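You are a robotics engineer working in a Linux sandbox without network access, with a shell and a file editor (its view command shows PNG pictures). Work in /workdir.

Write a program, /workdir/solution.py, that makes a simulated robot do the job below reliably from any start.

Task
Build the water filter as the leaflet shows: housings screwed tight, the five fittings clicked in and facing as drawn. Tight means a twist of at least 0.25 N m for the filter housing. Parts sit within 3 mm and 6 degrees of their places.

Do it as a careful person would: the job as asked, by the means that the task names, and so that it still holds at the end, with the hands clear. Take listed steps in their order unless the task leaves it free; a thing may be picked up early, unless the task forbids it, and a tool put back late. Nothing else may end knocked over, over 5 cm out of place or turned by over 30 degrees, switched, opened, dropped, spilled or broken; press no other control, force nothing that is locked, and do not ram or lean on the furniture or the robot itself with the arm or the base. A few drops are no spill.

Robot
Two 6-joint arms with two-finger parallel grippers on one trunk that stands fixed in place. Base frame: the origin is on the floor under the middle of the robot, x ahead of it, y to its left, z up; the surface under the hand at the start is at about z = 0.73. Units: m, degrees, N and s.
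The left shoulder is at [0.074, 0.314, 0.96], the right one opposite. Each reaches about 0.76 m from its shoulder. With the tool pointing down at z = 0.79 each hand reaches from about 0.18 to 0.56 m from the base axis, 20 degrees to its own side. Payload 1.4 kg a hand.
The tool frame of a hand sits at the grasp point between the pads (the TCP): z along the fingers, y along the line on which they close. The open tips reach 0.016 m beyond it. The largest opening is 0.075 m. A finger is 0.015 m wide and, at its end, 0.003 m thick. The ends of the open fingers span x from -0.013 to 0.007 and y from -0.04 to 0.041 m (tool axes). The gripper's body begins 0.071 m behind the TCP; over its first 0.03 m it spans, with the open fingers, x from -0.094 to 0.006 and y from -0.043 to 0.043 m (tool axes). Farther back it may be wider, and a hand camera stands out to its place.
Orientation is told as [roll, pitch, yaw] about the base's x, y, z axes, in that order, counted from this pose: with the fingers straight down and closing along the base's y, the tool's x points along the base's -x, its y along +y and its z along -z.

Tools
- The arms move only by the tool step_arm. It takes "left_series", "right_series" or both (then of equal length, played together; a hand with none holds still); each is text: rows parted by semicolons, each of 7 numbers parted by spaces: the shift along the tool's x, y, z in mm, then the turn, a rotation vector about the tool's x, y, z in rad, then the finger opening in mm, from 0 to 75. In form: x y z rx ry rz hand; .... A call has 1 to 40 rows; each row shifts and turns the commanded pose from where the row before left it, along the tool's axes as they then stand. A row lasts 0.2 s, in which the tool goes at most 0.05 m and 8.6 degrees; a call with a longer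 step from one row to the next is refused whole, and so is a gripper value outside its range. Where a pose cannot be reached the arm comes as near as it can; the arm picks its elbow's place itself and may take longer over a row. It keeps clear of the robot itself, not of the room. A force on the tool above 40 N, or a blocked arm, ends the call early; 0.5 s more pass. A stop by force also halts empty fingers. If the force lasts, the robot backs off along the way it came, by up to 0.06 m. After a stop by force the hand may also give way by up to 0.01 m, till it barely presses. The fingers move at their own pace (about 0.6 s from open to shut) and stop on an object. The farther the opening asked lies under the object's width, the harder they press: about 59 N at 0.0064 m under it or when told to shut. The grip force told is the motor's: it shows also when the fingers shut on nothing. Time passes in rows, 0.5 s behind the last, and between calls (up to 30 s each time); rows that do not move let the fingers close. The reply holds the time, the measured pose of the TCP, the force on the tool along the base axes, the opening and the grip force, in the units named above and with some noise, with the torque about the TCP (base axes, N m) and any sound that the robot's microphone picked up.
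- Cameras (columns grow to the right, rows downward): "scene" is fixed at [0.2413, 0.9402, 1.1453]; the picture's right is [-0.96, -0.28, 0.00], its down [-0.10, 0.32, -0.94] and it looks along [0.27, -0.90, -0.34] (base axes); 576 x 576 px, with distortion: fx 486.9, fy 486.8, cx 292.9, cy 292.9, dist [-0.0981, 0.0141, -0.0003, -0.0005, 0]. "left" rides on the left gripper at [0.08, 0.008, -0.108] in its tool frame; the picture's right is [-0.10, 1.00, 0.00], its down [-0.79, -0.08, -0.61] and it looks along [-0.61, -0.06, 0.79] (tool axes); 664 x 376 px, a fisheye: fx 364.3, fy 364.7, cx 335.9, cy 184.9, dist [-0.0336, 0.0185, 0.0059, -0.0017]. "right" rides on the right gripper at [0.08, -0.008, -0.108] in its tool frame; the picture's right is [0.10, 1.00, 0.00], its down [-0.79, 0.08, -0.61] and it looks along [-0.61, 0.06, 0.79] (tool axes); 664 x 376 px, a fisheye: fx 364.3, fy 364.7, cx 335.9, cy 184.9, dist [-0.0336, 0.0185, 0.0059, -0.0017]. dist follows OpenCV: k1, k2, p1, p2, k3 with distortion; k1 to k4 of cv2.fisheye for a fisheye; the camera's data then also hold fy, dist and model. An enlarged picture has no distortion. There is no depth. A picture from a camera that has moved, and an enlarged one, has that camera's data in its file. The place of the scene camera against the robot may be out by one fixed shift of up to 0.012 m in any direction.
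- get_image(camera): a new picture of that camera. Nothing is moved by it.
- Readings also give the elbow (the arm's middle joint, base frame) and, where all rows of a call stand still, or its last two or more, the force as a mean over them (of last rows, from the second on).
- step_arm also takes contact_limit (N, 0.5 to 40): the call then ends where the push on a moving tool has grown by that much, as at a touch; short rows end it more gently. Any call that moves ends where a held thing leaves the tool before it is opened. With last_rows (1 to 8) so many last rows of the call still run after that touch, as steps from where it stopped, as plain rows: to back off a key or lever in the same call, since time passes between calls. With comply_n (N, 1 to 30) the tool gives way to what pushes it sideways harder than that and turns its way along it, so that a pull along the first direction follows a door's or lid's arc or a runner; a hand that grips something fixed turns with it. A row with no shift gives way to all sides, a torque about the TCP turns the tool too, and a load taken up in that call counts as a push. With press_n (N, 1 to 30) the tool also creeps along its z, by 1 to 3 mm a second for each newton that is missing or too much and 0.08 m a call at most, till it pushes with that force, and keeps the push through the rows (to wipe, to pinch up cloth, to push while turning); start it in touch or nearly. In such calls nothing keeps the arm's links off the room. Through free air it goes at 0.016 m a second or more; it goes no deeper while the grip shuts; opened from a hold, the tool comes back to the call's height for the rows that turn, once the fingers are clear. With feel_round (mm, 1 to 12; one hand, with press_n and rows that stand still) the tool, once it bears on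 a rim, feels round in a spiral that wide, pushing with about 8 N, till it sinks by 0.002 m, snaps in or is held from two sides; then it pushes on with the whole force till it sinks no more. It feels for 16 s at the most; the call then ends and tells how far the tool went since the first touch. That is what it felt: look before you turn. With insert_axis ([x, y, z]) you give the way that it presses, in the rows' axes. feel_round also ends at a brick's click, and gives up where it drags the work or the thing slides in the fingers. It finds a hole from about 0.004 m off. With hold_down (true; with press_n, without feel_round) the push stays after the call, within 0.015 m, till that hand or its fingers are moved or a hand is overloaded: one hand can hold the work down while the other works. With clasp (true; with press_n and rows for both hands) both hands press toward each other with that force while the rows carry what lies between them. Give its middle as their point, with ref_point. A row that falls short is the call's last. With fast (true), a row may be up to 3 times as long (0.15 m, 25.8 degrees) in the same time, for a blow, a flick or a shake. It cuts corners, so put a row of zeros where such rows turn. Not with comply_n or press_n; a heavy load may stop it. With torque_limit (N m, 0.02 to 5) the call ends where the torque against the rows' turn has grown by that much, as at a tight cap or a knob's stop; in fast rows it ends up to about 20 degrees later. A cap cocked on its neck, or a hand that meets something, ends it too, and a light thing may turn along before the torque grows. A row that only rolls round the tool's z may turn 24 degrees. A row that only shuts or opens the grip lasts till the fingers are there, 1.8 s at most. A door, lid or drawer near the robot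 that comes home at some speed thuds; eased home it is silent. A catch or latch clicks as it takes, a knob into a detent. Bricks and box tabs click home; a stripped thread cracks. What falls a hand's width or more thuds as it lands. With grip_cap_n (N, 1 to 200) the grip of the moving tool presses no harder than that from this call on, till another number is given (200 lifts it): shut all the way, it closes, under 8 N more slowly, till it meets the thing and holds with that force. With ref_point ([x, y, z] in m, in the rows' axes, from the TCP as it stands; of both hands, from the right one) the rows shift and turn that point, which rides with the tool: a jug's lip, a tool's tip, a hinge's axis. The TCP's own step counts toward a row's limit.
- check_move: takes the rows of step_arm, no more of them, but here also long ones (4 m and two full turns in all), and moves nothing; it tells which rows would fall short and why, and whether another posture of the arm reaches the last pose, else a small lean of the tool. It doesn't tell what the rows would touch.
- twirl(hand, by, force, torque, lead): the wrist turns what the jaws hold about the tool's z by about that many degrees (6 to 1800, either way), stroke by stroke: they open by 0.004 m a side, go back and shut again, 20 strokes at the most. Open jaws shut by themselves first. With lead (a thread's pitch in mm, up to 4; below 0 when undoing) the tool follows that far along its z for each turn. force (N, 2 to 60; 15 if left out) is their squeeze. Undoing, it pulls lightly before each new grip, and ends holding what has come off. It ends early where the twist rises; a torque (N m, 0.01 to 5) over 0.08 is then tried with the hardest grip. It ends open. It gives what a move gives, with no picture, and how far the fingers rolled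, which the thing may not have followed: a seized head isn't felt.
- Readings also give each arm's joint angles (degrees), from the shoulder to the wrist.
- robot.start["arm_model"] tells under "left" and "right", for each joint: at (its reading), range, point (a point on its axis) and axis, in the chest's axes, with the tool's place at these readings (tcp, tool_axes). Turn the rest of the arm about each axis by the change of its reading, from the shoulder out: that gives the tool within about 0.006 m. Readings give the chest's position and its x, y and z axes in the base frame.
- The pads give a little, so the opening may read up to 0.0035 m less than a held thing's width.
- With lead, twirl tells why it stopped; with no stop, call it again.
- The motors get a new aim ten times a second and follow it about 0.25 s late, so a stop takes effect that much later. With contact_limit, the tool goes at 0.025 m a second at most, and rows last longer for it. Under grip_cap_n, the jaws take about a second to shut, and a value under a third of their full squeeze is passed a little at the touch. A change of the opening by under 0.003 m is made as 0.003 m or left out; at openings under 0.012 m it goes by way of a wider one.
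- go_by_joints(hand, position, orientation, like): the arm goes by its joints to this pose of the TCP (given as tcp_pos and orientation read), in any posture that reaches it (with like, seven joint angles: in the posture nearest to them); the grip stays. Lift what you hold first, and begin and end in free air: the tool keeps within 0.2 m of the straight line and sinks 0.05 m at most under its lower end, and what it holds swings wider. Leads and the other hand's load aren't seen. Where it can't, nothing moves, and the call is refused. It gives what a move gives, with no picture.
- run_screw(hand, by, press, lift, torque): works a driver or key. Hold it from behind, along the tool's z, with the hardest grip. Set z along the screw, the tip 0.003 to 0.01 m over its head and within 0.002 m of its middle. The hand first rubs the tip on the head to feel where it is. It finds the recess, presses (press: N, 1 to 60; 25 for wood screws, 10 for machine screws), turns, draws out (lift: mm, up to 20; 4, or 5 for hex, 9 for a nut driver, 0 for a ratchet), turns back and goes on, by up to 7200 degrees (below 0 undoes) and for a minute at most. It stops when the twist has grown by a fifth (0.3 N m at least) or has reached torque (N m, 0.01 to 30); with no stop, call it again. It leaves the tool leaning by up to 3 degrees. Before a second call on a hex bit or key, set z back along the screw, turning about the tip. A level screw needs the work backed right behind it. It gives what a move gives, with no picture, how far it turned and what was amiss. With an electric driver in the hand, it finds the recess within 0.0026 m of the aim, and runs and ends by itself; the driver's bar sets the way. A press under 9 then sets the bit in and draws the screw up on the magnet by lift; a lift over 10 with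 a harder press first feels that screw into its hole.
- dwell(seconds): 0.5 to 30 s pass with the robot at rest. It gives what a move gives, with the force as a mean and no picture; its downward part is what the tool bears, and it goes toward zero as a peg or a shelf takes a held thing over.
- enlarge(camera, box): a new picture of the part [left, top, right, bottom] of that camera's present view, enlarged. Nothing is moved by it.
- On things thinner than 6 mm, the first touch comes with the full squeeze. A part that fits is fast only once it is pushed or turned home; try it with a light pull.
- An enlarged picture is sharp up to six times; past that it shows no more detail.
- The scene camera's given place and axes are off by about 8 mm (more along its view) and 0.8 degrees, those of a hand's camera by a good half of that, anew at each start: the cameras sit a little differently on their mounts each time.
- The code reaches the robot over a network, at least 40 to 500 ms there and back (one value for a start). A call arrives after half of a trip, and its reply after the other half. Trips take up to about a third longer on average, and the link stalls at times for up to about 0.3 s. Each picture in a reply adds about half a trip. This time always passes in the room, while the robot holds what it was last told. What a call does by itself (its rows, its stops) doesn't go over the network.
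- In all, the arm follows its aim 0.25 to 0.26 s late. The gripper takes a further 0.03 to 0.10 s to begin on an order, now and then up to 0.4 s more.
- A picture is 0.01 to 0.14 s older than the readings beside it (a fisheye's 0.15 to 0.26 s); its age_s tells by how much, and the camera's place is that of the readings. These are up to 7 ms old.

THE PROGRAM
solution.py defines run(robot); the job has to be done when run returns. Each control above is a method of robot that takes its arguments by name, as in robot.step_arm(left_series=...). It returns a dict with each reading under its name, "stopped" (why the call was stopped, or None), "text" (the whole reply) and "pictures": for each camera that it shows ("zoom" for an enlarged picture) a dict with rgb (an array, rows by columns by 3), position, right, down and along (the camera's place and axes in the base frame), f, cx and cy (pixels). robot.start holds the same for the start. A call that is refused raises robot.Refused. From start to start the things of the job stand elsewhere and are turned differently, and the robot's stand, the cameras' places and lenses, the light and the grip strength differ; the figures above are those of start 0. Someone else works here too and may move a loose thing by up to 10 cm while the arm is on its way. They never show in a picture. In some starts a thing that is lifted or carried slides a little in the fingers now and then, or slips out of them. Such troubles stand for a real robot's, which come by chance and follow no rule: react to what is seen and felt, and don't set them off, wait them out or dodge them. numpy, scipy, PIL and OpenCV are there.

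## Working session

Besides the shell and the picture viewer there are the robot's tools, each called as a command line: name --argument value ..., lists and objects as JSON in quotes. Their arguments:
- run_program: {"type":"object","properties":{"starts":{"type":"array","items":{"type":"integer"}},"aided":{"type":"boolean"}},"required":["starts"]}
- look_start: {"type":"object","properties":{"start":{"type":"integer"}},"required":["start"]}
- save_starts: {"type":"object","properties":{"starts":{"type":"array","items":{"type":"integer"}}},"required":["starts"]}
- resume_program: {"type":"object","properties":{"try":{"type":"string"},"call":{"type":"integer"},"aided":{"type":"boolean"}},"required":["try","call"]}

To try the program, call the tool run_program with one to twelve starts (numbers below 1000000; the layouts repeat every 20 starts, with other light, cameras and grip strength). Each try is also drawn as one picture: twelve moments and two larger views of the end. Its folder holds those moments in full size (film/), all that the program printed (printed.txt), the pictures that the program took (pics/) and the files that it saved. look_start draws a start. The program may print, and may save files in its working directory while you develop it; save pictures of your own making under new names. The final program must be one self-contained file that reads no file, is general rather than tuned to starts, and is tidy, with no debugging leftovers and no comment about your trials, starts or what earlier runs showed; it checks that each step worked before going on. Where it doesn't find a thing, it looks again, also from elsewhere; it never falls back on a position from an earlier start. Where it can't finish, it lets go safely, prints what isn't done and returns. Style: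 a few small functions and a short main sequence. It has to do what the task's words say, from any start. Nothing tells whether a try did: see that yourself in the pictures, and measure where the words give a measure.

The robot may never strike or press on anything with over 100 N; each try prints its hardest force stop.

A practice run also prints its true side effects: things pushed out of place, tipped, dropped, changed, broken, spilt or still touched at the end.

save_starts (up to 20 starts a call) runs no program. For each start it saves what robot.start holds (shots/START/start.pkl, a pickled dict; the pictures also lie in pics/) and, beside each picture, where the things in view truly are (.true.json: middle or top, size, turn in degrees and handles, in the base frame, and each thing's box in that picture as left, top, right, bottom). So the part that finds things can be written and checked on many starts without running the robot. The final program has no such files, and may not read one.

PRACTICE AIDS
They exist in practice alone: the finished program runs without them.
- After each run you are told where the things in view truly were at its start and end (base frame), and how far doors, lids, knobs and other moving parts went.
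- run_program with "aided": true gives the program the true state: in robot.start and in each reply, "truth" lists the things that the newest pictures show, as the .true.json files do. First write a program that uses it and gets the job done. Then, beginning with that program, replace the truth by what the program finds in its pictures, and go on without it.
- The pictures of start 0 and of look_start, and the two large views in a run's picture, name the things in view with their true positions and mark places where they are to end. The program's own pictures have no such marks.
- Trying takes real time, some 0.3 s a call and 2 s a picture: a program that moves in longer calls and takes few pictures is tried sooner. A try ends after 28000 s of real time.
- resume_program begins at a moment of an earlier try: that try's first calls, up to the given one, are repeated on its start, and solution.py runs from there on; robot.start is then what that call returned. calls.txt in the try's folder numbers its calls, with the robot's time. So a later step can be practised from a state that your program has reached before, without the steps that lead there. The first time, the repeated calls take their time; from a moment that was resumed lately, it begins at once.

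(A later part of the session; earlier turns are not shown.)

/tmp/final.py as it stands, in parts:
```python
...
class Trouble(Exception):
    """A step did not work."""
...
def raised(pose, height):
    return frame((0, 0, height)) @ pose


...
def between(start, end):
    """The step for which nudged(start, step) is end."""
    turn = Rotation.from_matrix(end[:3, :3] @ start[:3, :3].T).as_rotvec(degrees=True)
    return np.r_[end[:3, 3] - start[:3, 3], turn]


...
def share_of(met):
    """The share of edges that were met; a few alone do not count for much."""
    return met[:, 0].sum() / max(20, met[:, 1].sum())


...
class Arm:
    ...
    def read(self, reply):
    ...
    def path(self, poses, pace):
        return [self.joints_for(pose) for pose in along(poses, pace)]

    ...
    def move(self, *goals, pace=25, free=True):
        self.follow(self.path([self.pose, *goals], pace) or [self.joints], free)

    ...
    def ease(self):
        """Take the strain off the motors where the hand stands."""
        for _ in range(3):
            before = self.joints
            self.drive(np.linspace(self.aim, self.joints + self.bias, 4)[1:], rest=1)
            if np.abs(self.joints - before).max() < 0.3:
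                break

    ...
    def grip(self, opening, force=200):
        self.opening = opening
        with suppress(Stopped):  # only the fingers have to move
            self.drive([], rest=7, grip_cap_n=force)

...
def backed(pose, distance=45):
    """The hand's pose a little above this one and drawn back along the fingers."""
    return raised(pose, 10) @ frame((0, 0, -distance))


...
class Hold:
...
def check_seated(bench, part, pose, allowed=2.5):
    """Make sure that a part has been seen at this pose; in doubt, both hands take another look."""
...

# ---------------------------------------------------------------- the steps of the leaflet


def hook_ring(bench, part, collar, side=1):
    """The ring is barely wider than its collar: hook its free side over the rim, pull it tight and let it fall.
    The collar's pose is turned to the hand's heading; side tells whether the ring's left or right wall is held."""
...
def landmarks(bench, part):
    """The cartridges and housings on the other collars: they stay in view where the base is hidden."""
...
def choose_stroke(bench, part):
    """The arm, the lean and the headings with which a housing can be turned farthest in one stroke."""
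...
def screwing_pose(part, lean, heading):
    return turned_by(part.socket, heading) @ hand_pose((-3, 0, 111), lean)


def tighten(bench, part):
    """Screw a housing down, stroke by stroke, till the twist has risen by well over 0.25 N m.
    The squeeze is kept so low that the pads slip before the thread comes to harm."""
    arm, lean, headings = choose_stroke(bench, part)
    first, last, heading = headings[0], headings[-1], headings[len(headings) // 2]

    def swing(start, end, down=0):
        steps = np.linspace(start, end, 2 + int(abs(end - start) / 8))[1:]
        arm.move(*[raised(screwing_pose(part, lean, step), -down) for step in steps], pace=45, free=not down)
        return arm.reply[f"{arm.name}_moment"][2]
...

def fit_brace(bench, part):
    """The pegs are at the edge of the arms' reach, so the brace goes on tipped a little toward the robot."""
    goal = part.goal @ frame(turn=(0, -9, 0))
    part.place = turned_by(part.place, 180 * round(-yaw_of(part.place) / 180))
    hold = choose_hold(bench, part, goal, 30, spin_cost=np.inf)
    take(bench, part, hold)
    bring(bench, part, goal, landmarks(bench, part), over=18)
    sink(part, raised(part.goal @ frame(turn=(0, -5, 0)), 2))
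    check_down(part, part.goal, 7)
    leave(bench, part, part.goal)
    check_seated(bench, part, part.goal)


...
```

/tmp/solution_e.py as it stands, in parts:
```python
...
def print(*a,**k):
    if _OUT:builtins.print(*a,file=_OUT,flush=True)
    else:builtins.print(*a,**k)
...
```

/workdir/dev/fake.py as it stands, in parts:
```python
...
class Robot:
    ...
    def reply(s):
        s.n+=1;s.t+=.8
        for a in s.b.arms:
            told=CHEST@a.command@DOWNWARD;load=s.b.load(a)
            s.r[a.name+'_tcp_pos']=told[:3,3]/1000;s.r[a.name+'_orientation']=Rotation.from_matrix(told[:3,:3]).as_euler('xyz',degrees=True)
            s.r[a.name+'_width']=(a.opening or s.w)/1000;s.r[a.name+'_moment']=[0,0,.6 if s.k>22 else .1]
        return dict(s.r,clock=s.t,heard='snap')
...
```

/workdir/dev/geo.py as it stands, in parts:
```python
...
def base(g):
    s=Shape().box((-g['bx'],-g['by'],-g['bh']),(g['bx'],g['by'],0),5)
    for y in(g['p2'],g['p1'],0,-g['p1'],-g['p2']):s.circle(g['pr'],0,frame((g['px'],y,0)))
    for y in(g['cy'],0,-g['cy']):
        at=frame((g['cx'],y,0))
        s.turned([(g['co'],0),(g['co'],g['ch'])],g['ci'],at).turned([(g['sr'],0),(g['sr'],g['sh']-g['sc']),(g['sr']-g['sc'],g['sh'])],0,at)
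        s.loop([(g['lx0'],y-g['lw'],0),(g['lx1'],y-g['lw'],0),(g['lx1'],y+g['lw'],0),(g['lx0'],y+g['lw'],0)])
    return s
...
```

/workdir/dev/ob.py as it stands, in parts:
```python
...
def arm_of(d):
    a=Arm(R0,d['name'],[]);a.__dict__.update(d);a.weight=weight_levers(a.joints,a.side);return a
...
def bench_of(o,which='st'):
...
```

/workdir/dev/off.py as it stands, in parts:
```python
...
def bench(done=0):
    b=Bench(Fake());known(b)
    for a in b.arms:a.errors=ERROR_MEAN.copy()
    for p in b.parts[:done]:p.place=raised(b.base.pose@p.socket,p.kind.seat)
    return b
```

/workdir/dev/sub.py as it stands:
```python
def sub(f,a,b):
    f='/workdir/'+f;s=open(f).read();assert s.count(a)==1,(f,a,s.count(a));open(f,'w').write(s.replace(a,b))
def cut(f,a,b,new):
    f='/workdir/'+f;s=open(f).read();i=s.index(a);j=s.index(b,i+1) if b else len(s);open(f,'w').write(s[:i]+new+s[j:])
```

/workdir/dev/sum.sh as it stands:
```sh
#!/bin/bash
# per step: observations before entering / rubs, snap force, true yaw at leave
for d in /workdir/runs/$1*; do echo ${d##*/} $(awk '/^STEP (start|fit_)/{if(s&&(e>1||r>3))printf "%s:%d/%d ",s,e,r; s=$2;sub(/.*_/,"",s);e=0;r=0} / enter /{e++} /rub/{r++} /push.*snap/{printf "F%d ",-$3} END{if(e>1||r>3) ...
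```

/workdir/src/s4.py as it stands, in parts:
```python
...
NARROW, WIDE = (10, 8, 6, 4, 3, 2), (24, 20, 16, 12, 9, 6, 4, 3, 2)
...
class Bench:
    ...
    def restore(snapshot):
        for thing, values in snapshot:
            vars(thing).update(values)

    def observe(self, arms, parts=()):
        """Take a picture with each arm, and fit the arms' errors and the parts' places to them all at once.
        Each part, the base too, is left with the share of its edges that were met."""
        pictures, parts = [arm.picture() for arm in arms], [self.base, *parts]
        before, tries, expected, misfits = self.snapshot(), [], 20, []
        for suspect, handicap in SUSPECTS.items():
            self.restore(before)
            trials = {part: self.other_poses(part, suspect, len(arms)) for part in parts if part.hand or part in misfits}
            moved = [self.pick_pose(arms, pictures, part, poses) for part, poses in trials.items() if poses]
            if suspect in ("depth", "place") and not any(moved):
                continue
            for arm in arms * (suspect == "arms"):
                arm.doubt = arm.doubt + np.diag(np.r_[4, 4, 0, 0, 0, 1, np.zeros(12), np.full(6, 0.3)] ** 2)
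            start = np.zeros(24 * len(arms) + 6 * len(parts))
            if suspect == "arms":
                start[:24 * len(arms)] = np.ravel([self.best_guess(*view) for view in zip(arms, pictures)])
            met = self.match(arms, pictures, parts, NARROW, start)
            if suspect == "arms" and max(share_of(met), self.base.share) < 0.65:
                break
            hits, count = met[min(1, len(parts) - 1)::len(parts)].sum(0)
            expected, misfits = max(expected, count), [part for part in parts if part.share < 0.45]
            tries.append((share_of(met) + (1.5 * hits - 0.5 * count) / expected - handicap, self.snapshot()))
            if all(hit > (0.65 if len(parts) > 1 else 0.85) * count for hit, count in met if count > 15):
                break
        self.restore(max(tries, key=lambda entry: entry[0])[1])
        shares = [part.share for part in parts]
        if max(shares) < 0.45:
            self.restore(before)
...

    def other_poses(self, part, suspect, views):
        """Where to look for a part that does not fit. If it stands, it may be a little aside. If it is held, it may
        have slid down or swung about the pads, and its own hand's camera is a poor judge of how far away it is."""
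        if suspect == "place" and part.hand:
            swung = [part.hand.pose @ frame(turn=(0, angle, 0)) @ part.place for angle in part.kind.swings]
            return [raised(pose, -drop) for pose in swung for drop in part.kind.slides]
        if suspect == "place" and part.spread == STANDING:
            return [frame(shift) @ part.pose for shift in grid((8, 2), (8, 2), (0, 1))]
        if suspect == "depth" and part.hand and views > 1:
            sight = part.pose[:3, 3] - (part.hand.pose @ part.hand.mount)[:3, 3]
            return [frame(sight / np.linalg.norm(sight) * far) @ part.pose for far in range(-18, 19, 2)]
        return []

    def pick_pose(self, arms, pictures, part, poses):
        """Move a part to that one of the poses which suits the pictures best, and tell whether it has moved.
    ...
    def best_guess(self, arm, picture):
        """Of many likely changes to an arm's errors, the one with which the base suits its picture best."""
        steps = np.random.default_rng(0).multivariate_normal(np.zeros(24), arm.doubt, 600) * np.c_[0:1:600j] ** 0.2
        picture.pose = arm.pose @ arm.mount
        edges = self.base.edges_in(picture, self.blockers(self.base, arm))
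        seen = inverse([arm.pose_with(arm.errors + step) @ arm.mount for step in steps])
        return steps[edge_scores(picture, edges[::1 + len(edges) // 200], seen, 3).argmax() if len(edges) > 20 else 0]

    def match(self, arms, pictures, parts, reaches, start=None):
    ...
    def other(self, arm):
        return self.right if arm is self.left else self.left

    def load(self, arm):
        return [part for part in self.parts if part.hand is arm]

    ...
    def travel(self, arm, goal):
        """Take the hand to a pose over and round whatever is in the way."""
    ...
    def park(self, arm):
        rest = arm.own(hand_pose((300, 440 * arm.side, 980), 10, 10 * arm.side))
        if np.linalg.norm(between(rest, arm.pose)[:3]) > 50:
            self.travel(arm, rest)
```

```bash
cd /workdir && export OMP_NUM_THREADS=1 && cp -r src src_053 && cat > /tmp/p.py <<'E'
exec(open('dev/sub.py').read())
cut('src/s4.py','''            self.restore(before)
            trials =''','''            hits, count =''','''            self.restore(before)
            met = self.explain(arms, pictures, parts, suspect, misfits)
            if met is None:
                continue
''')
sub('src/s4.py','''    def other_poses(self''','''    def explain(self, arms, pictures, parts, suspect, misfits):
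        """Match the pictures on a suspicion of what is wrong. Returns the edges met, if it leads anywhere."""
        start = np.zeros(24 * len(arms) + 6 * len(parts))
        if suspect in ("depth", "place"):
            loose = [part for part in parts if part.hand or part in misfits]
            trials = [(part, self.other_poses(part, suspect, len(arms))) for part in loose]
            if not any([self.pick_pose(arms, pictures, part, poses) for part, poses in trials if poses]):
                return None
        if suspect == "arms":
            for arm in arms:
                arm.doubt = arm.doubt + np.diag(np.r_[4, 4, 0, 0, 0, 1, np.zeros(12), np.full(6, 0.3)] ** 2)
            start[:24 * len(arms)] = np.ravel([self.best_guess(*view) for view in zip(arms, pictures)])
        met = self.match(arms, pictures, parts, NARROW, start)
        return None if suspect == "arms" and max(share_of(met), self.base.share) < 0.65 else met

    def other_poses(self''')
cut('src/s7.py','def tighten(','def fit_brace','''def swing(arm, part, lean, start, end, down=0):
    """Turn the hand about a housing from one heading to another, and return the twist that is read."""
    headings = np.linspace(start, end, 2 + int(abs(end - start) / 8))[1:]
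    arm.move(*[raised(screwing_pose(part, lean, heading), -down) for heading in headings], pace=45, free=not down)
    return arm.reply[f"{arm.name}_moment"][2]


def screw_down(arm, part, lean, headings):
    """Turn a housing, stroke by stroke, till the twist has risen by well over 0.25 N m, and tell whether it has.
    The squeeze is kept so low that the pads slip before the thread comes to harm."""
    first, last, heading = headings[0], headings[-1], headings[len(headings) // 2]
    idle, turned, twist, squeeze = [], 0, 0, 21
    while twist < TIGHT and turned < 1700 and squeeze < 50:
        swing(arm, part, lean, heading, first)
        arm.grip(0, squeeze)
        heading, slips = first, 0
        while heading > last and twist < TIGHT and slips < 6:
            step = min(heading - last, 3 if twist > SNUG else 20 if turned > 800 else 100)
            reading = swing(arm, part, lean, heading, heading - step, down=2)
            twist = reading - np.median(idle) if idle else 0
            if twist < SNUG:
                idle.append(reading)
            else:
                slips += 1
            heading, turned = heading - step, turned + step
        squeeze += 7 * (slips == 6)
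        arm.ease()
        arm.grip(66)
    return twist >= TIGHT


def tighten(bench, part):
    """Screw a housing tight, and make sure that it has gone all the way down."""
    arm, lean, headings = choose_stroke(bench, part)
    pose = screwing_pose(part, lean, headings[len(headings) // 2])
    bench.park(bench.other(arm))
    arm.opening = 68
    bench.travel(arm, backed(pose))
    bench.observe([arm], [part, *landmarks(bench, part)])
    arm.move(pose, pace=8)
    tight = screw_down(arm, part, lean, headings)
    arm.move(backed(arm.pose), pace=8)
    part.place = part.goal
    bench.observe([arm], [part, *landmarks(bench, part)])
    if not tight:
        raise Trouble(f"the {part.name} does not get tight")
    check_seated(bench, part, part.goal)


''')
sub('src/s7.py','''the steps of the leaflet

''','''the steps of the leaflet

SNUG, TIGHT = 0.13, 0.4  # N m of twist on a housing, beyond that of the free thread

''')
E
python3 /tmp/p.py; dev/mk.sh; cat src/s[1-7].py > /tmp/final.py; awk 'length>120{print FNR": "$0}' /tmp/final.py; cat > /tmp/c.py <<'E'
import sys;sys.path.insert(0,'dev')
from ob import *
bad=n=0
for d in ('runs/053_start69','runs/053_start74'):
  for o in pickle.load(open(d+'/obs.pkl','rb')):
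    if o['tag']=='look_round' and n%3:n+=1;continue
    b,P,arms=bench_of(o);S._obs(b,arms,[P[k] for k in o['parts']]);n+=1
    e=max([np.linalg.norm(between(a.pose,arm_of(x).pose)[:3]) for a,x in zip(b.arms,o['after']['arms'])]+[np.linalg.norm(between(P[k].place,o['after']['parts'][k]['place'])[:3]) for k in o['parts']])
    if e>0.5:print(d[-2:],o['st']['n'],o['tag'],o['parts'][:1],'%.1f'%e)
print(n)
E
python3 /tmp/c.py
```

```text
69 662 bring ['brace'] 7.7
69 665 enter ['brace'] 5.3
69 674 enter ['brace'] 5.8
250
```

run_program --starts '[75,76,77,78,79,80,81,82,83,84,85,86]' --aided true

```text
start 75: the program ran to its end; ended at 2159 s after 965 calls; force stops 0; side effects: none; picture: runs/054_start75/film.png
truly, at the start (base frame, m): sealing ring middle [0.395, 0.267, 0.755], turned -90.0 degrees; sediment cartridge middle [0.595, 0.345, 0.796], turned -90.0 degrees; centring cap middle [0.495, 0.265, 0.752], turned -90.0 degrees; sealing ring middle [0.395, 0.345, 0.755], turned -90.0 degrees; carbon cartridge middle [0.595, 0.425, 0.796], turned -90.0 degrees; centring cap middle [0.495, 0.345, 0.752], turned -90.0 degrees; sealing ring middle [0.395, 0.423, 0.755], turned -90.0 degrees; resin cartridge middle [0.595, 0.265, 0.796], turned -90.0 degrees; centring cap middle [0.495, 0.425, 0.752], turned -90.0 degrees; top brace middle [0.38, 0.055, 0.751], turned -90.0 degrees; filter housing middle [0.595, -0.155, 0.811], turned -90.0 degrees; filter housing middle [0.595, -0.24, 0.811], turned -90.0 degrees; filter housing middle [0.595, -0.325, 0.811], turned -90.0 degrees; inlet elbow middle [0.385, -0.32, 0.77], turned -90.0 degrees; pressure gauge middle [0.385, -0.265, 0.766], turned -90.0 degrees; drain stopper middle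 [0.385, -0.14, 0.763], turned -90.0 degrees
truly, at the end (base frame, m): sealing ring middle [0.567, 0.14, 0.777], turned -122.0 degrees; sealing ring middle [0.567, 0.055, 0.777], turned -122.0 degrees; sealing ring middle [0.566, -0.03, 0.777], turned -142.0 degrees; top brace middle [0.567, 0.054, 0.904], turned -90.0 degrees; filter housing middle [0.567, 0.055, 0.846], turned -21.0 degrees; filter housing middle [0.566, -0.03, 0.846], turned -91.0 degrees; filter housing middle [0.567, 0.14, 0.846], turned -40.0 degrees; inlet elbow middle [0.488, 0.187, 0.784], turned -91.0 degrees; pressure gauge middle [0.487, 0.115, 0.78], turned -91.0 degrees; drain stopper middle [0.487, 0.055, 0.777], turned -91.0 degrees; valve knob middle [0.486, -0.005, 0.78], turned -90.0 degrees; swan-neck spout middle [0.485, -0.096, 0.84], turned -92.0 degrees

start 76: the program ran to its end; ended at 2027 s after 903 calls; force stops 0; side effects: none; picture: runs/054_start76/film.png
truly, at the start (base frame, m): sealing ring middle [0.395, 0.267, 0.755], turned -90.0 degrees; sediment cartridge middle [0.595, 0.345, 0.796], turned -90.0 degrees; centring cap middle [0.495, 0.265, 0.752], turned -90.0 degrees; sealing ring middle [0.395, 0.345, 0.755], turned -90.0 degrees; carbon cartridge middle [0.595, 0.425, 0.796], turned -90.0 degrees; centring cap middle [0.495, 0.345, 0.752], turned -90.0 degrees; sealing ring middle [0.395, 0.423, 0.755], turned -90.0 degrees; resin cartridge middle [0.595, 0.265, 0.796], turned -90.0 degrees; centring cap middle [0.495, 0.425, 0.752], turned -90.0 degrees; top brace middle [0.38, 0.055, 0.751], turned -90.0 degrees; filter housing middle [0.595, -0.155, 0.811], turned -90.0 degrees; filter housing middle [0.595,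 -0.24, 0.811], turned -90.0 degrees; filter housing middle [0.595, -0.325, 0.811], turned -90.0 degrees; inlet elbow middle [0.385, -0.32, 0.77], turned -90.0 degrees; pressure gauge middle [0.385, -0.265, 0.766], turned -90.0 degrees; drain stopper middle [0.385, -0.14, 0.763], turned -90.0 degrees
truly, at the end (base frame, m): sealing ring middle [0.568, 0.141, 0.777], turned -111.0 degrees; sealing ring middle [0.568, 0.055, 0.777], turned -130.0 degrees; sealing ring middle [0.567, -0.029, 0.777], turned -132.0 degrees; top brace middle [0.567, 0.056, 0.904], turned -90.0 degrees; filter housing middle [0.567, 0.055, 0.846], turned -9.0 degrees; filter housing middle [0.567, -0.03, 0.846], turned -100.0 degrees; filter housing middle [0.568, 0.14, 0.846], turned -39.0 degrees; inlet elbow middle [0.488, 0.187, 0.784], turned -91.0 degrees; pressure gauge middle [0.487, 0.116, 0.78], turned -91.0 degrees; drain stopper middle [0.487, 0.056, 0.777], turned -89.0 degrees; valve knob middle [0.487, -0.004, 0.78], turned -90.0 degrees; swan-neck spout middle [0.486, -0.096, 0.84], turned -90.0 degrees

start 77: the program ran to its end; ended at 751 s after 310 calls; force stops 0; side effects: none; picture: runs/054_start77/film.png
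truly, at the start (base frame, m): sealing ring middle [0.395, 0.267, 0.755], turned -90.0 degrees; sediment cartridge middle [0.595, 0.345, 0.796], turned -90.0 degrees; centring cap middle [0.495, 0.265, 0.752], turned -90.0 degrees; sealing ring middle [0.395, 0.345, 0.755], turned -90.0 degrees; carbon cartridge middle [0.595, 0.425, 0.796], turned -90.0 degrees; centring cap middle [0.495, 0.345, 0.752], turned -90.0 degrees; sealing ring middle [0.395, 0.423, 0.755], turned -90.0 degrees; resin cartridge middle [0.595, 0.265, 0.796], turned -90.0 degrees; centring cap middle [0.495, 0.425, 0.752], turned -90.0 degrees; top brace middle [0.38, 0.055, 0.751], turned -90.0 degrees; filter housing middle [0.595, -0.155, 0.811], turned -90.0 degrees; filter housing middle [0.595, -0.24, 0.811], turned -90.0 degrees; filter housing middle [0.595, -0.325, 0.811], turned -90.0 degrees; inlet elbow middle [0.385, -0.32, 0.77], turned -90.0 degrees; pressure gauge middle [0.385, -0.265, 0.766], turned -90.0 degrees; drain stopper middle [0.385, -0.14, 0.763], turned -90.0 degrees
truly, at the end (base frame, m): sealing ring middle [0.567, 0.139, 0.777], turned -131.0 degrees; sediment cartridge middle [0.595, 0.345, 0.796], turned -90.0 degrees; centring cap middle [0.495, 0.265, 0.752], turned -90.0 degrees; sealing ring middle [0.395, 0.345, 0.755], turned -90.0 degrees; carbon cartridge middle [0.595, 0.425, 0.796], turned -90.0 degrees; centring cap middle [0.495, 0.345, 0.752], turned -90.0 degrees; sealing ring middle [0.395, 0.423, 0.755], turned -90.0 degrees; resin cartridge middle [0.595, 0.265, 0.796], turned -90.0 degrees; centring cap middle [0.495, 0.425, 0.752], turned -90.0 degrees; top brace middle [0.38, 0.055, 0.751], turned -90.0 degrees; filter housing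 middle [0.595, -0.155, 0.811], turned -90.0 degrees; filter housing middle [0.595, -0.24, 0.811], turned -90.0 degrees; filter housing middle [0.595, -0.325, 0.811], turned -90.0 degrees; inlet elbow middle [0.385, -0.32, 0.77], turned -90.0 degrees; pressure gauge middle [0.385, -0.265, 0.766], turned -90.0 degrees; drain stopper middle [0.385, -0.14, 0.763], turned -90.0 degrees

start 78: the program ran to its end; ended at 2380 s after 914 calls; force stops 0; side effects: none; picture: runs/054_start78/film.png
truly, at the start (base frame, m): sealing ring middle [0.395, 0.267, 0.755], turned -90.0 degrees; sediment cartridge middle [0.595, 0.345, 0.796], turned -90.0 degrees; centring cap middle [0.495, 0.265, 0.752], turned -90.0 degrees; sealing ring middle [0.395, 0.345, 0.755], turned -90.0 degrees; carbon cartridge middle [0.595, 0.425, 0.796], turned -90.0 degrees; centring cap middle [0.495, 0.345, 0.752], turned -90.0 degrees; sealing ring middle [0.395, 0.423, 0.755], turned -90.0 degrees; resin cartridge middle [0.595, 0.265, 0.796], turned -90.0 degrees; centring cap middle [0.495, 0.425, 0.752], turned -90.0 degrees; top brace middle [0.38, 0.055, 0.751], turned -90.0 degrees; filter housing middle [0.595, -0.155, 0.811], turned -90.0 degrees; filter housing middle [0.595, -0.24, 0.811], turned -90.0 degrees; filter housing middle [0.595, -0.325, 0.811], turned -90.0 degrees; inlet elbow middle [0.385, -0.32, 0.77], turned -90.0 degrees; pressure gauge middle [0.385, -0.265, 0.766], turned -90.0 degrees; drain stopper middle [0.385, -0.14, 0.763], turned -90.0 degrees
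truly, at the end (base frame, m): sealing ring middle [0.567, 0.14, 0.777], turned -124.0 degrees; sealing ring middle [0.567, 0.055, 0.777], turned -121.0 degrees; sealing ring middle [0.567, -0.03, 0.777], turned -132.0 degrees; top brace middle [0.567, 0.056, 0.904], turned -90.0 degrees; filter housing middle [0.567, 0.055, 0.846], turned -10.0 degrees; filter housing middle [0.566, -0.03, 0.846], turned -99.0 degrees; filter housing middle [0.567, 0.14, 0.846], turned -39.0 degrees; inlet elbow middle [0.487, 0.187, 0.784], turned -92.0 degrees; pressure gauge middle [0.487, 0.115, 0.78], turned -90.0 degrees; drain stopper middle [0.487, 0.055, 0.777], turned -93.0 degrees; valve knob middle [0.487, -0.005, 0.78], turned -90.0 degrees; swan-neck spout middle [0.486, -0.096, 0.84], turned -91.0 degrees

start 79: the program ran to its end; ended at 2454 s after 971 calls; force stops 0; side effects: none; picture: runs/054_start79/film.png
truly, at the start (base frame, m): sealing ring middle [0.395, 0.267, 0.755], turned -90.0 degrees; sediment cartridge middle [0.595, 0.345, 0.796], turned -90.0 degrees; centring cap middle [0.495, 0.265, 0.752], turned -90.0 degrees; sealing ring middle [0.395, 0.345, 0.755], turned -90.0 degrees; carbon cartridge middle [0.595, 0.425, 0.796], turned -90.0 degrees; centring cap middle [0.495, 0.345, 0.752], turned -90.0 degrees; sealing ring middle [0.395, 0.423, 0.755], turned -90.0 degrees; resin cartridge middle [0.595, 0.265, 0.796], turned -90.0 degrees; centring cap middle [0.495, 0.425, 0.752], turned -90.0 degrees; top brace middle [0.38, 0.055, 0.751], turned -90.0 degrees; filter housing middle [0.595, -0.155, 0.811], turned -90.0 degrees; filter housing middle [0.595, -0.24, 0.811], turned -90.0 degrees; filter housing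 middle [0.595, -0.325, 0.811], turned -90.0 degrees; inlet elbow middle [0.385, -0.32, 0.77], turned -90.0 degrees; pressure gauge middle [0.385, -0.265, 0.766], turned -90.0 degrees; drain stopper middle [0.385, -0.14, 0.763], turned -90.0 degrees
truly, at the end (base frame, m): sealing ring middle [0.566, 0.141, 0.777], turned -125.0 degrees; sealing ring middle [0.566, 0.056, 0.777], turned -122.0 degrees; sealing ring middle [0.565, -0.028, 0.777], turned -144.0 degrees; top brace middle [0.566, 0.056, 0.904], turned -90.0 degrees; filter housing middle [0.566, 0.056, 0.846], turned -23.0 degrees; filter housing middle [0.566, -0.029, 0.846], turned -88.0 degrees; filter housing middle [0.566, 0.141, 0.846], turned -40.0 degrees; inlet elbow middle [0.486, 0.188, 0.784], turned -91.0 degrees; pressure gauge middle [0.486, 0.117, 0.78], turned -90.0 degrees; drain stopper middle [0.486, 0.057, 0.777], turned -91.0 degrees; valve knob middle [0.486, -0.003, 0.78], turned -90.0 degrees; swan-neck spout middle [0.486, -0.095, 0.84], turned -90.0 degrees

start 80: the program ran to its end; ended at 2064 s after 906 calls; force stops 0; side effects: none; picture: runs/054_start80/film.png
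truly, at the start (base frame, m): sealing ring middle [0.395, 0.267, 0.755], turned -90.0 degrees; sediment cartridge middle [0.595, 0.345, 0.796], turned -90.0 degrees; centring cap middle [0.495, 0.265, 0.752], turned -90.0 degrees; sealing ring middle [0.395, 0.345, 0.755], turned -90.0 degrees; carbon cartridge middle [0.595, 0.425, 0.796], turned -90.0 degrees; centring cap middle [0.495, 0.345, 0.752], turned -90.0 degrees; sealing ring middle [0.395, 0.423, 0.755], turned -90.0 degrees; resin cartridge middle [0.595, 0.265, 0.796], turned -90.0 degrees; centring cap middle [0.495, 0.425, 0.752], turned -90.0 degrees; top brace middle [0.38, 0.055, 0.751], turned -90.0 degrees; filter housing middle [0.595, -0.155, 0.811], turned -90.0 degrees; filter housing middle [0.595, -0.24, 0.811], turned -90.0 degrees; filter housing middle [0.595, -0.325, 0.811], turned -90.0 degrees; inlet elbow middle [0.385, -0.32, 0.77], turned -90.0 degrees; pressure gauge middle [0.385, -0.265, 0.766], turned -90.0 degrees; drain stopper middle [0.385, -0.14, 0.763], turned -90.0 degrees
truly, at the end (base frame, m): sealing ring middle [0.568, 0.14, 0.777], turned -122.0 degrees; sealing ring middle [0.568, 0.055, 0.777], turned -123.0 degrees; sealing ring middle [0.567, -0.029, 0.777], turned -143.0 degrees; top brace middle [0.568, 0.054, 0.904], turned -90.0 degrees; filter housing middle [0.567, 0.055, 0.846], turned -18.0 degrees; filter housing middle [0.567, -0.03, 0.846], turned -88.0 degrees; filter housing middle [0.568, 0.14, 0.846], turned -39.0 degrees; inlet elbow middle [0.488, 0.187, 0.784], turned -90.0 degrees; pressure gauge middle [0.487, 0.115, 0.78], turned -90.0 degrees; drain stopper middle [0.487, 0.055, 0.777], turned -91.0 degrees; valve knob middle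 [0.487, -0.005, 0.78], turned -91.0 degrees; swan-neck spout middle [0.486, -0.096, 0.84], turned -91.0 degrees

start 81: the program ran to its end; ended at 1978 s after 899 calls; force stops 0; side effects: none; picture: runs/054_start81/film.png
truly, at the start (base frame, m): sealing ring middle [0.395, 0.267, 0.755], turned -90.0 degrees; sediment cartridge middle [0.595, 0.345, 0.796], turned -90.0 degrees; centring cap middle [0.495, 0.265, 0.752], turned -90.0 degrees; sealing ring middle [0.395, 0.345, 0.755], turned -90.0 degrees; carbon cartridge middle [0.595, 0.425, 0.796], turned -90.0 degrees; centring cap middle [0.495, 0.345, 0.752], turned -90.0 degrees; sealing ring middle [0.395, 0.423, 0.755], turned -90.0 degrees; resin cartridge middle [0.595, 0.265, 0.796], turned -90.0 degrees; centring cap middle [0.495, 0.425, 0.752], turned -90.0 degrees; top brace middle [0.38, 0.055, 0.751], turned -90.0 degrees; filter housing middle [0.595, -0.155, 0.811], turned -90.0 degrees; filter housing middle [0.595, -0.24, 0.811], turned -90.0 degrees; filter housing middle [0.595, -0.325, 0.811], turned -90.0 degrees; inlet elbow middle [0.385, -0.32, 0.77], turned -90.0 degrees; pressure gauge middle [0.385, -0.265, 0.766], turned -90.0 degrees; drain stopper middle [0.385, -0.14, 0.763], turned -90.0 degrees
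truly, at the end (base frame, m): sealing ring middle [0.567, 0.14, 0.777], turned -123.0 degrees; sealing ring middle [0.567, 0.055, 0.777], turned -123.0 degrees; sealing ring middle [0.566, -0.03, 0.777], turned -131.0 degrees; top brace middle [0.567, 0.055, 0.904], turned -90.0 degrees; filter housing middle [0.567, 0.055, 0.846], turned -20.0 degrees; filter housing middle [0.566, -0.03, 0.846], turned -98.0 degrees; filter housing middle [0.567, 0.14, 0.846], turned -39.0 degrees; inlet elbow middle [0.487, 0.187, 0.784], turned -91.0 degrees; pressure gauge middle [0.487, 0.115, 0.78], turned -90.0 degrees; drain stopper middle [0.487, 0.055, 0.777], turned -90.0 degrees; valve knob middle [0.486, -0.005, 0.78], turned -90.0 degrees; swan-neck spout middle [0.484, -0.096, 0.84], turned -93.0 degrees

start 82: the program ran to its end; ended at 732 s after 302 calls; force stops 0; side effects: none; picture: runs/054_start82/film.png
truly, at the start (base frame, m): sealing ring middle [0.395, 0.267, 0.755], turned -90.0 degrees; sediment cartridge middle [0.595, 0.345, 0.796], turned -90.0 degrees; centring cap middle [0.495, 0.265, 0.752], turned -90.0 degrees; sealing ring middle [0.395, 0.345, 0.755], turned -90.0 degrees; carbon cartridge middle [0.595, 0.425, 0.796], turned -90.0 degrees; centring cap middle [0.495, 0.345, 0.752], turned -90.0 degrees; sealing ring middle [0.395, 0.423, 0.755], turned -90.0 degrees; resin cartridge middle [0.595, 0.265, 0.796], turned -90.0 degrees; centring cap middle [0.495, 0.425, 0.752], turned -90.0 degrees; top brace middle [0.38, 0.055, 0.751], turned -90.0 degrees; filter housing middle [0.595, -0.155, 0.811], turned -90.0 degrees; filter housing middle [0.595, -0.24, 0.811], turned -90.0 degrees; filter housing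 middle [0.595, -0.325, 0.811], turned -90.0 degrees; inlet elbow middle [0.385, -0.32, 0.77], turned -90.0 degrees; pressure gauge middle [0.385, -0.265, 0.766], turned -90.0 degrees; drain stopper middle [0.385, -0.14, 0.763], turned -90.0 degrees
truly, at the end (base frame, m): sealing ring middle [0.568, 0.139, 0.777], turned -135.0 degrees; sediment cartridge middle [0.595, 0.345, 0.796], turned -90.0 degrees; centring cap middle [0.495, 0.265, 0.752], turned -90.0 degrees; sealing ring middle [0.395, 0.345, 0.755], turned -90.0 degrees; carbon cartridge middle [0.595, 0.425, 0.796], turned -90.0 degrees; centring cap middle [0.495, 0.345, 0.752], turned -90.0 degrees; sealing ring middle [0.395, 0.423, 0.755], turned -90.0 degrees; resin cartridge middle [0.595, 0.265, 0.796], turned -90.0 degrees; centring cap middle [0.495, 0.425, 0.752], turned -90.0 degrees; top brace middle [0.38, 0.055, 0.751], turned -90.0 degrees; filter housing middle [0.595, -0.155, 0.811], turned -90.0 degrees; filter housing middle [0.595, -0.24, 0.811], turned -90.0 degrees; filter housing middle [0.595, -0.325, 0.811], turned -90.0 degrees; inlet elbow middle [0.385, -0.32, 0.77], turned -90.0 degrees; pressure gauge middle [0.385, -0.265, 0.766], turned -90.0 degrees; drain stopper middle [0.385, -0.14, 0.763], turned -90.0 degrees

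start 83: the program ran to its end; ended at 2330 s after 936 calls; force stops 0; side effects: none; picture: runs/054_start83/film.png
truly, at the start (base frame, m): sealing ring middle [0.395, 0.267, 0.755], turned -90.0 degrees; sediment cartridge middle [0.595, 0.345, 0.796], turned -90.0 degrees; centring cap middle [0.495, 0.265, 0.752], turned -90.0 degrees; sealing ring middle [0.395, 0.345, 0.755], turned -90.0 degrees; carbon cartridge middle [0.595, 0.425, 0.796], turned -90.0 degrees; centring cap middle [0.495, 0.345, 0.752], turned -90.0 degrees; sealing ring middle [0.395, 0.423, 0.755], turned -90.0 degrees; resin cartridge middle [0.595, 0.265, 0.796], turned -90.0 degrees; centring cap middle [0.495, 0.425, 0.752], turned -90.0 degrees; top brace middle [0.38, 0.055, 0.751], turned -90.0 degrees; filter housing middle [0.595, -0.155, 0.811], turned -90.0 degrees; filter housing middle [0.595, -0.24, 0.811], turned -90.0 degrees; filter housing middle [0.595, -0.325, 0.811], turned -90.0 degrees; inlet elbow middle [0.385, -0.32, 0.77], turned -90.0 degrees; pressure gauge middle [0.385, -0.265, 0.766], turned -90.0 degrees; drain stopper middle [0.385, -0.14, 0.763], turned -90.0 degrees
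truly, at the end (base frame, m): sealing ring middle [0.567, 0.141, 0.777], turned -123.0 degrees; sealing ring middle [0.565, 0.056, 0.777], turned -121.0 degrees; sealing ring middle [0.564, -0.029, 0.777], turned -139.0 degrees; top brace middle [0.564, 0.055, 0.904], turned -91.0 degrees; filter housing middle [0.565, 0.056, 0.846], turned -11.0 degrees; filter housing middle [0.563, -0.029, 0.846], turned -99.0 degrees; filter housing middle [0.567, 0.141, 0.846], turned -40.0 degrees; inlet elbow middle [0.488, 0.189, 0.784], turned -93.0 degrees; pressure gauge middle [0.486, 0.117, 0.78], turned -91.0 degrees; drain stopper middle [0.485, 0.057, 0.777], turned -92.0 degrees; valve knob middle [0.484, -0.003, 0.78], turned -92.0 degrees; swan-neck spout middle [0.483, -0.094, 0.84], turned -88.0 degrees

start 84: the program ran to its end; ended at 2838 s after 1156 calls; force stops 0; side effects: none; picture: runs/054_start84/film.png
truly, at the start (base frame, m): sealing ring middle [0.395, 0.267, 0.755], turned -90.0 degrees; sediment cartridge middle [0.595, 0.345, 0.796], turned -90.0 degrees; centring cap middle [0.495, 0.265, 0.752], turned -90.0 degrees; sealing ring middle [0.395, 0.345, 0.755], turned -90.0 degrees; carbon cartridge middle [0.595, 0.425, 0.796], turned -90.0 degrees; centring cap middle [0.495, 0.345, 0.752], turned -90.0 degrees; sealing ring middle [0.395, 0.423, 0.755], turned -90.0 degrees; resin cartridge middle [0.595, 0.265, 0.796], turned -90.0 degrees; centring cap middle [0.495, 0.425, 0.752], turned -90.0 degrees; top brace middle [0.38, 0.055, 0.751], turned -90.0 degrees; filter housing middle [0.595, -0.155, 0.811], turned -90.0 degrees; filter housing middle [0.595, -0.24, 0.811], turned -90.0 degrees; filter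 housing middle [0.595, -0.325, 0.811], turned -90.0 degrees; inlet elbow middle [0.385, -0.32, 0.77], turned -90.0 degrees; pressure gauge middle [0.385, -0.265, 0.766], turned -90.0 degrees; drain stopper middle [0.385, -0.14, 0.763], turned -90.0 degrees
truly, at the end (base frame, m): sealing ring middle [0.567, 0.146, 0.777], turned -130.0 degrees; sealing ring middle [0.562, 0.061, 0.777], turned -125.0 degrees; sealing ring middle [0.558, -0.023, 0.777], turned -136.0 degrees; top brace middle [0.562, 0.062, 0.904], turned -93.0 degrees; filter housing middle [0.562, 0.061, 0.846], turned -22.0 degrees; filter housing middle [0.557, -0.024, 0.846], turned -104.0 degrees; filter housing middle [0.566, 0.146, 0.846], turned -48.0 degrees; inlet elbow middle [0.489, 0.197, 0.784], turned -93.0 degrees; pressure gauge middle [0.485, 0.125, 0.78], turned -90.0 degrees; drain stopper middle [0.482, 0.065, 0.777], turned -92.0 degrees; valve knob middle [0.479, 0.005, 0.78], turned -92.0 degrees; swan-neck spout middle [0.476, -0.087, 0.84], turned -89.0 degrees

start 85: the program ran to its end; ended at 2096 s after 900 calls; force stops 0; side effects: none; picture: runs/054_start85/film.png
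truly, at the start (base frame, m): sealing ring middle [0.395, 0.267, 0.755], turned -90.0 degrees; sediment cartridge middle [0.595, 0.345, 0.796], turned -90.0 degrees; centring cap middle [0.495, 0.265, 0.752], turned -90.0 degrees; sealing ring middle [0.395, 0.345, 0.755], turned -90.0 degrees; carbon cartridge middle [0.595, 0.425, 0.796], turned -90.0 degrees; centring cap middle [0.495, 0.345, 0.752], turned -90.0 degrees; sealing ring middle [0.395, 0.423, 0.755], turned -90.0 degrees; resin cartridge middle [0.595, 0.265, 0.796], turned -90.0 degrees; centring cap middle [0.495, 0.425, 0.752], turned -90.0 degrees; top brace middle [0.38, 0.055, 0.751], turned -90.0 degrees; filter housing middle [0.595, -0.155, 0.811], turned -90.0 degrees; filter housing middle [0.595, -0.24, 0.811], turned -90.0 degrees; filter housing middle [0.595, -0.325, 0.811], turned -90.0 degrees; inlet elbow middle [0.385, -0.32, 0.77], turned -90.0 degrees; pressure gauge middle [0.385, -0.265, 0.766], turned -90.0 degrees; drain stopper middle [0.385, -0.14, 0.763], turned -90.0 degrees
truly, at the end (base frame, m): sealing ring middle [0.568, 0.14, 0.777], turned -124.0 degrees; sealing ring middle [0.567, 0.055, 0.777], turned -124.0 degrees; sealing ring middle [0.567, -0.03, 0.777], turned -141.0 degrees; top brace middle [0.567, 0.056, 0.904], turned -90.0 degrees; filter housing middle [0.567, 0.055, 0.846], turned -9.0 degrees; filter housing middle [0.566, -0.03, 0.846], turned -100.0 degrees; filter housing middle [0.567, 0.14, 0.846], turned -39.0 degrees; inlet elbow middle [0.488, 0.187, 0.784], turned -90.0 degrees; pressure gauge middle [0.487, 0.115, 0.78], turned -91.0 degrees; drain stopper middle [0.487, 0.055, 0.777], turned -91.0 degrees; valve knob middle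 [0.486, -0.005, 0.78], turned -90.0 degrees; swan-neck spout middle [0.486, -0.096, 0.84], turned -89.0 degrees

start 86: the program ran to its end; ended at 2124 s after 879 calls; force stops 0; side effects: none; picture: runs/054_start86/film.png
truly, at the start (base frame, m): sealing ring middle [0.395, 0.267, 0.755], turned -90.0 degrees; sediment cartridge middle [0.595, 0.345, 0.796], turned -90.0 degrees; centring cap middle [0.495, 0.265, 0.752], turned -90.0 degrees; sealing ring middle [0.395, 0.345, 0.755], turned -90.0 degrees; carbon cartridge middle [0.595, 0.425, 0.796], turned -90.0 degrees; centring cap middle [0.495, 0.345, 0.752], turned -90.0 degrees; sealing ring middle [0.395, 0.423, 0.755], turned -90.0 degrees; resin cartridge middle [0.595, 0.265, 0.796], turned -90.0 degrees; centring cap middle [0.495, 0.425, 0.752], turned -90.0 degrees; top brace middle [0.38, 0.055, 0.751], turned -90.0 degrees; filter housing middle [0.595, -0.155, 0.811], turned -90.0 degrees; filter housing middle [0.595, -0.24, 0.811], turned -90.0 degrees; filter housing middle [0.595, -0.325, 0.811], turned -90.0 degrees; inlet elbow middle [0.385, -0.32, 0.77], turned -90.0 degrees; pressure gauge middle [0.385, -0.265, 0.766], turned -90.0 degrees; drain stopper middle [0.385, -0.14, 0.763], turned -90.0 degrees
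truly, at the end (base frame, m): sealing ring middle [0.567, 0.14, 0.777], turned -123.0 degrees; sealing ring middle [0.567, 0.055, 0.777], turned -123.0 degrees; sealing ring middle [0.567, -0.029, 0.777], turned -145.0 degrees; top brace middle [0.567, 0.056, 0.904], turned -90.0 degrees; filter housing middle [0.567, 0.055, 0.846], turned -8.0 degrees; filter housing middle [0.567, -0.03, 0.846], turned -97.0 degrees; filter housing middle [0.567, 0.14, 0.846], turned -40.0 degrees; inlet elbow middle [0.488, 0.187, 0.784], turned -91.0 degrees; pressure gauge middle [0.487, 0.116, 0.78], turned -90.0 degrees; drain stopper middle [0.487, 0.056, 0.777], turned -92.0 degrees; valve knob middle [0.487, -0.004, 0.78], turned -90.0 degrees; swan-neck spout middle [0.486, -0.096, 0.84], turned -92.0 degrees
```

```bash
cd /workdir; dev/sum.sh 054 130; for s in 77 82; do echo; grep -A34 'STEP fit_ring_ring' runs/054_start$s/out.txt | cut -c1-170 | head -40; done
```

```text
054_start75 drain:2/3 F28 F28 F24 elbow:2/3 F24 F28 END t2159 cpu315
054_start76 brace:2/3 F24 F28 F24 F24 F28 END t2027 cpu265
Trying again: the cap 1 is not where it was.
054_start77 ring3:0/28 END t751 cpu138
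Trying again: the ring 3 is not seated.
Trying again: the ring 3 is not seated.
Trying again: the ring 3 is not seated.
Given up: the ring 3 is not seated. Not fitted: ring 3, ring 2, ring 1, sediment cartridge, carbon cartridge, resin cartridge, cap
054_start78 resincartridge:2/3 cap1:2/3 F24 F24 F28 F24 F24 END t2380 cpu259
054_start79 F24 F28 F24 elbow:2/3 F24 F28 F24 END t2454 cpu319
054_start80 housing2:2/3 F28 F28 F24 F24 F28 END t2064 cpu254
054_start81 F32 F24 F24 F24 F24 END t1978 cpu250
  # 710 stopped in row 12 (right hand): the arm was blocked (hand on something {'heard': 'snap', 'stopped in row 12 (right hand)':
054_start82 ring3:0/28 END t732 cpu117
Trying again: the ring 3 is not seated.
Trying again: the ring 3 is not seated.
Trying again: the ring 3 is not seated.
Given up: the ring 3 is not seated. Not fitted: ring 3, ring 2, ring 1, sediment cartridge, carbon cartridge, resin cartridge, cap
054_start83 F28 F24 F24 F24 F24 END t2330 cpu296
  # 680 stopped in row 12 (right hand): the arm was blocked (hand on something {'stopped in row 12 (right hand)': 'the arm was blo
Trying again: the tap does not face as drawn.
054_start84 F24 F24 F28 elbow:2/3 F28 F28 END t2838 cpu282
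  # 118 stopped in row 4 (left hand): the held thing left the tool; the comman {'stopped in row 4 (left hand)': 'the held thing le
Trying again: the left arm was held up (stopped in row 4 (left hand): the held thing left the tool; the commanded pose is now the 
  # 381 stopped in row 7 (left hand): the held thing left the tool; the comman {'stopped in row 7 (left hand)': 'the held thing le
Trying again: the left arm was held up (stopped in row 7 (left hand): the held thing left the tool; the commanded pose is now the 
  # 404 stopped in row 4 (left hand): the held thing left the tool; the comman {'stopped in row 4 (left hand)': 'the held thing le
Trying again: the left arm was held up (stopped in row 4 (left hand): the held thing left the tool; the commanded pose is now the 
  # 420 stopped in row 17 (left hand): the held thing left the tool; the comma {'stopped in row 17 (left hand)': 'the held thing l
Trying again: the left arm was held up (stopped in row 17 (left hand): the held thing left the tool; the commanded pose is now the
  # 421 stopped in row 1 (left hand): the held thing left the tool; the comman {'stopped in row 1 (left hand)': 'the held thing le
Trying again: the housing 3 has slid in the fingers.
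054_start85 F28 F28 F24 F24 F32 END t2096 cpu272
054_start86 F28 F28 F24 F24 F28 END t2124 cpu263

STEP fit_ring_ring3 call 31 t81 cpu115
HOLD ring 3 left z 18 lean 28 head -0 spin -30 mark -16.3
 34 seize b0.74 [1.6 -1.0 -2.1] ring 3 0.86 d[0.6 -0.2 0.7] at[-137.1 212.1 -21.7 -0.1 -0.2 0.0] T-138,212,-20/-90.0/0 w18.4
 42 take b0.75 [-0.9 -1.3 -0.4] ring 3 0.80 d[-0.6 0.2 -1.5] at[-134.9 211.4 23.2 -1.9 -0.3 -0.1] T-136,211,25/-93.0/2 w4.9
 44 hook_ring b0.83 [-1.0 -1.7 -1.2] ring 3 0.75 d[0.1 0.0 -0.2] at[30.0 78.8 38.9 19.3 -5.1 -29.3] T30,78,41/-123.0/20 w4.9
    ~ 46 hook_ring -30 [-3.6 -7.6 -0.5] M 0.04 w4.9
    ~ 47 hook_ring -30 [-4.3 -7.4 1.0] M -0.02 w4.9
 48 hook_ring b0.83 [0.0 -0.0 -0.2] ring 3 0.81 d[-0.1 0.1 -0.4] at[34.5 85.7 13.4 5.6 -1.6 -30.7] T34,85,16/-124.0/6 w4.9
 52 leave b0.78 [0.0 0.3 0.1] ring 3 0.75 d[-0.0 -0.0 -0.0] at[34.5 85.0 -0.0 -0.0 -0.0 -0.0] T34,85,2/-123.0/0 w18.7
    rub 55 [-8.2 3.0 6.5 0.5 2.0 0.3]
 58 press_ring b0.80 [0.1 0.2 -0.8] w50.8
    down 0.77 T34,85,2/-123.0/0
    rub 62 [-14.9 4.8 3.9 1.4 3.5 0.1]
 65 press_ring b0.73 [0.4 1.0 -0.5] w50.8
    down 0.70 T34,85,2/-124.0/0
    rub 72 [-17.9 4.3 2.5 1.0 4.0 -0.1]
 75 press_ring b0.84 [-0.1 -0.3 -0.6] w50.6
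    down 0.90 T34,85,2/-123.0/0
    rub 78 [-10.1 10.5 2.5 2.4 2.5 1.0]
 82 press_ring b0.77 [-0.1 0.9 -0.9] w50.6
    down 0.73 T34,85,2/-124.0/0
    rub 86 [-19.6 7.3 1.1 1.9 4.3 0.2]
 90 press_ring b0.79 [-0.4 0.1 -0.4] w50.6
    down 0.73 T34,85,2/-125.0/0
    rub 96 [-19.6 6.2 1.3 0.9 4.8 0.0]
 99 press_ring b0.83 [-0.0 -0.8 -0.3] w50.9
    down 0.83 T34,85,2/-124.0/0
    rub 103 [-12.0 11.4 1.0 2.7 2.8 0.9]
 106 press_ring b0.78 [-0.2 -0.6 -0.3] w50.9
    down 0.70 T34,85,2/-125.0/0
Trying again: the ring 3 is not seated.
HOLD ring 3 left z 18 lean 36 head -10 spin -20 mark -25.2
    rub 117 [-9.3 2.4 6.0 0.5 2.3 -0.1]
 120 press_ring b0.80 [0.4 1.3 -0.0] w50.9
    down 0.80 T34,85,2/-126.0/0

STEP fit_ring_ring3 call 30 t81 cpu105
HOLD ring 3 left z 18 lean 28 head -0 spin -30 mark -15.3
 33 seize b0.89 [0.1 -1.8 -2.4] ring 3 0.82 d[0.0 0.2 0.6] at[-137.7 212.4 -21.1 0.1 -0.1 -0.0] T-138,212,-20/-90.0/0 w18.2
 41 take b0.89 [-1.3 -0.9 -0.9] ring 3 0.84 d[-0.2 -0.4 -1.9] at[-133.8 211.4 26.5 -1.7 -0.5 -0.1] T-134,211,28/-94.0/2 w4.8
 43 hook_ring b0.92 [-1.2 -2.6 -1.9] ring 3 0.74 d[0.0 0.0 -0.1] at[30.8 77.4 38.9 19.1 -5.2 -29.9] T32,76,41/-124.0/20 w4.8
    ~ 45 hook_ring -30 [-4.4 -7.6 -1.8] M 0.06 w4.8
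    ~ 46 hook_ring -30 [-4.8 -7.7 1.1] M -0.06 w4.8
 47 hook_ring b0.87 [0.2 0.7 -0.2] ring 3 0.81 d[-0.0 0.1 -0.5] at[34.1 86.3 14.0 5.8 -1.7 -30.9] T34,85,16/-125.0/6 w4.8
 51 leave b0.88 [0.1 0.9 0.1] ring 3 0.81 d[0.0 0.0 -0.0] at[34.5 85.0 -0.0 -0.0 -0.0 0.0] T34,86,2/-124.0/0 w18.8
    rub 54 [-7.9 2.9 7.0 0.8 2.1 0.0]
 57 press_ring b0.89 [-0.1 0.6 -0.3] w50.8
    down 0.90 T34,86,2/-124.0/0
    rub 60 [-12.6 5.5 6.9 1.3 3.0 0.2]
 64 press_ring b0.87 [0.1 1.0 -0.3] w50.8
    down 0.90 T34,85,2/-125.0/0
    rub 71 [-19.4 5.2 3.0 1.0 4.7 -0.1]
 74 press_ring b0.91 [-0.2 -0.3 -0.8] w50.2
    down 0.90 T34,86,2/-125.0/0
    rub 77 [-10.3 6.9 6.9 2.1 2.3 0.5]
 80 press_ring b0.88 [1.0 2.5 -0.2] w50.2
    down 0.77 T34,85,2/-125.0/0
    rub 83 [-17.0 8.8 2.4 2.3 3.8 0.5]
 86 press_ring b0.86 [-0.6 -0.3 -0.3] w50.2
    down 0.87 T34,85,2/-127.0/0
    rub 92 [-20.4 4.7 2.9 1.2 4.7 -0.1]
 95 press_ring b0.89 [-0.2 0.0 -0.6] w50.2
    down 0.93 T34,85,2/-127.0/0
    rub 99 [-10.8 11.4 2.3 3.2 2.6 0.9]
 102 press_ring b0.90 [0.2 -0.2 0.0] w50.2
    down 0.83 T34,85,2/-130.0/0
Trying again: the ring 3 is not seated.
HOLD ring 3 left z 18 lean 36 head -10 spin -20 mark -25.0
    rub 112 [-7.9 2.7 6.3 0.8 1.7 0.1]
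 115 press_ring b0.89 [-0.2 0.3 -0.0] w50.2
    down 0.87 T34,85,2/-130.0/0
```

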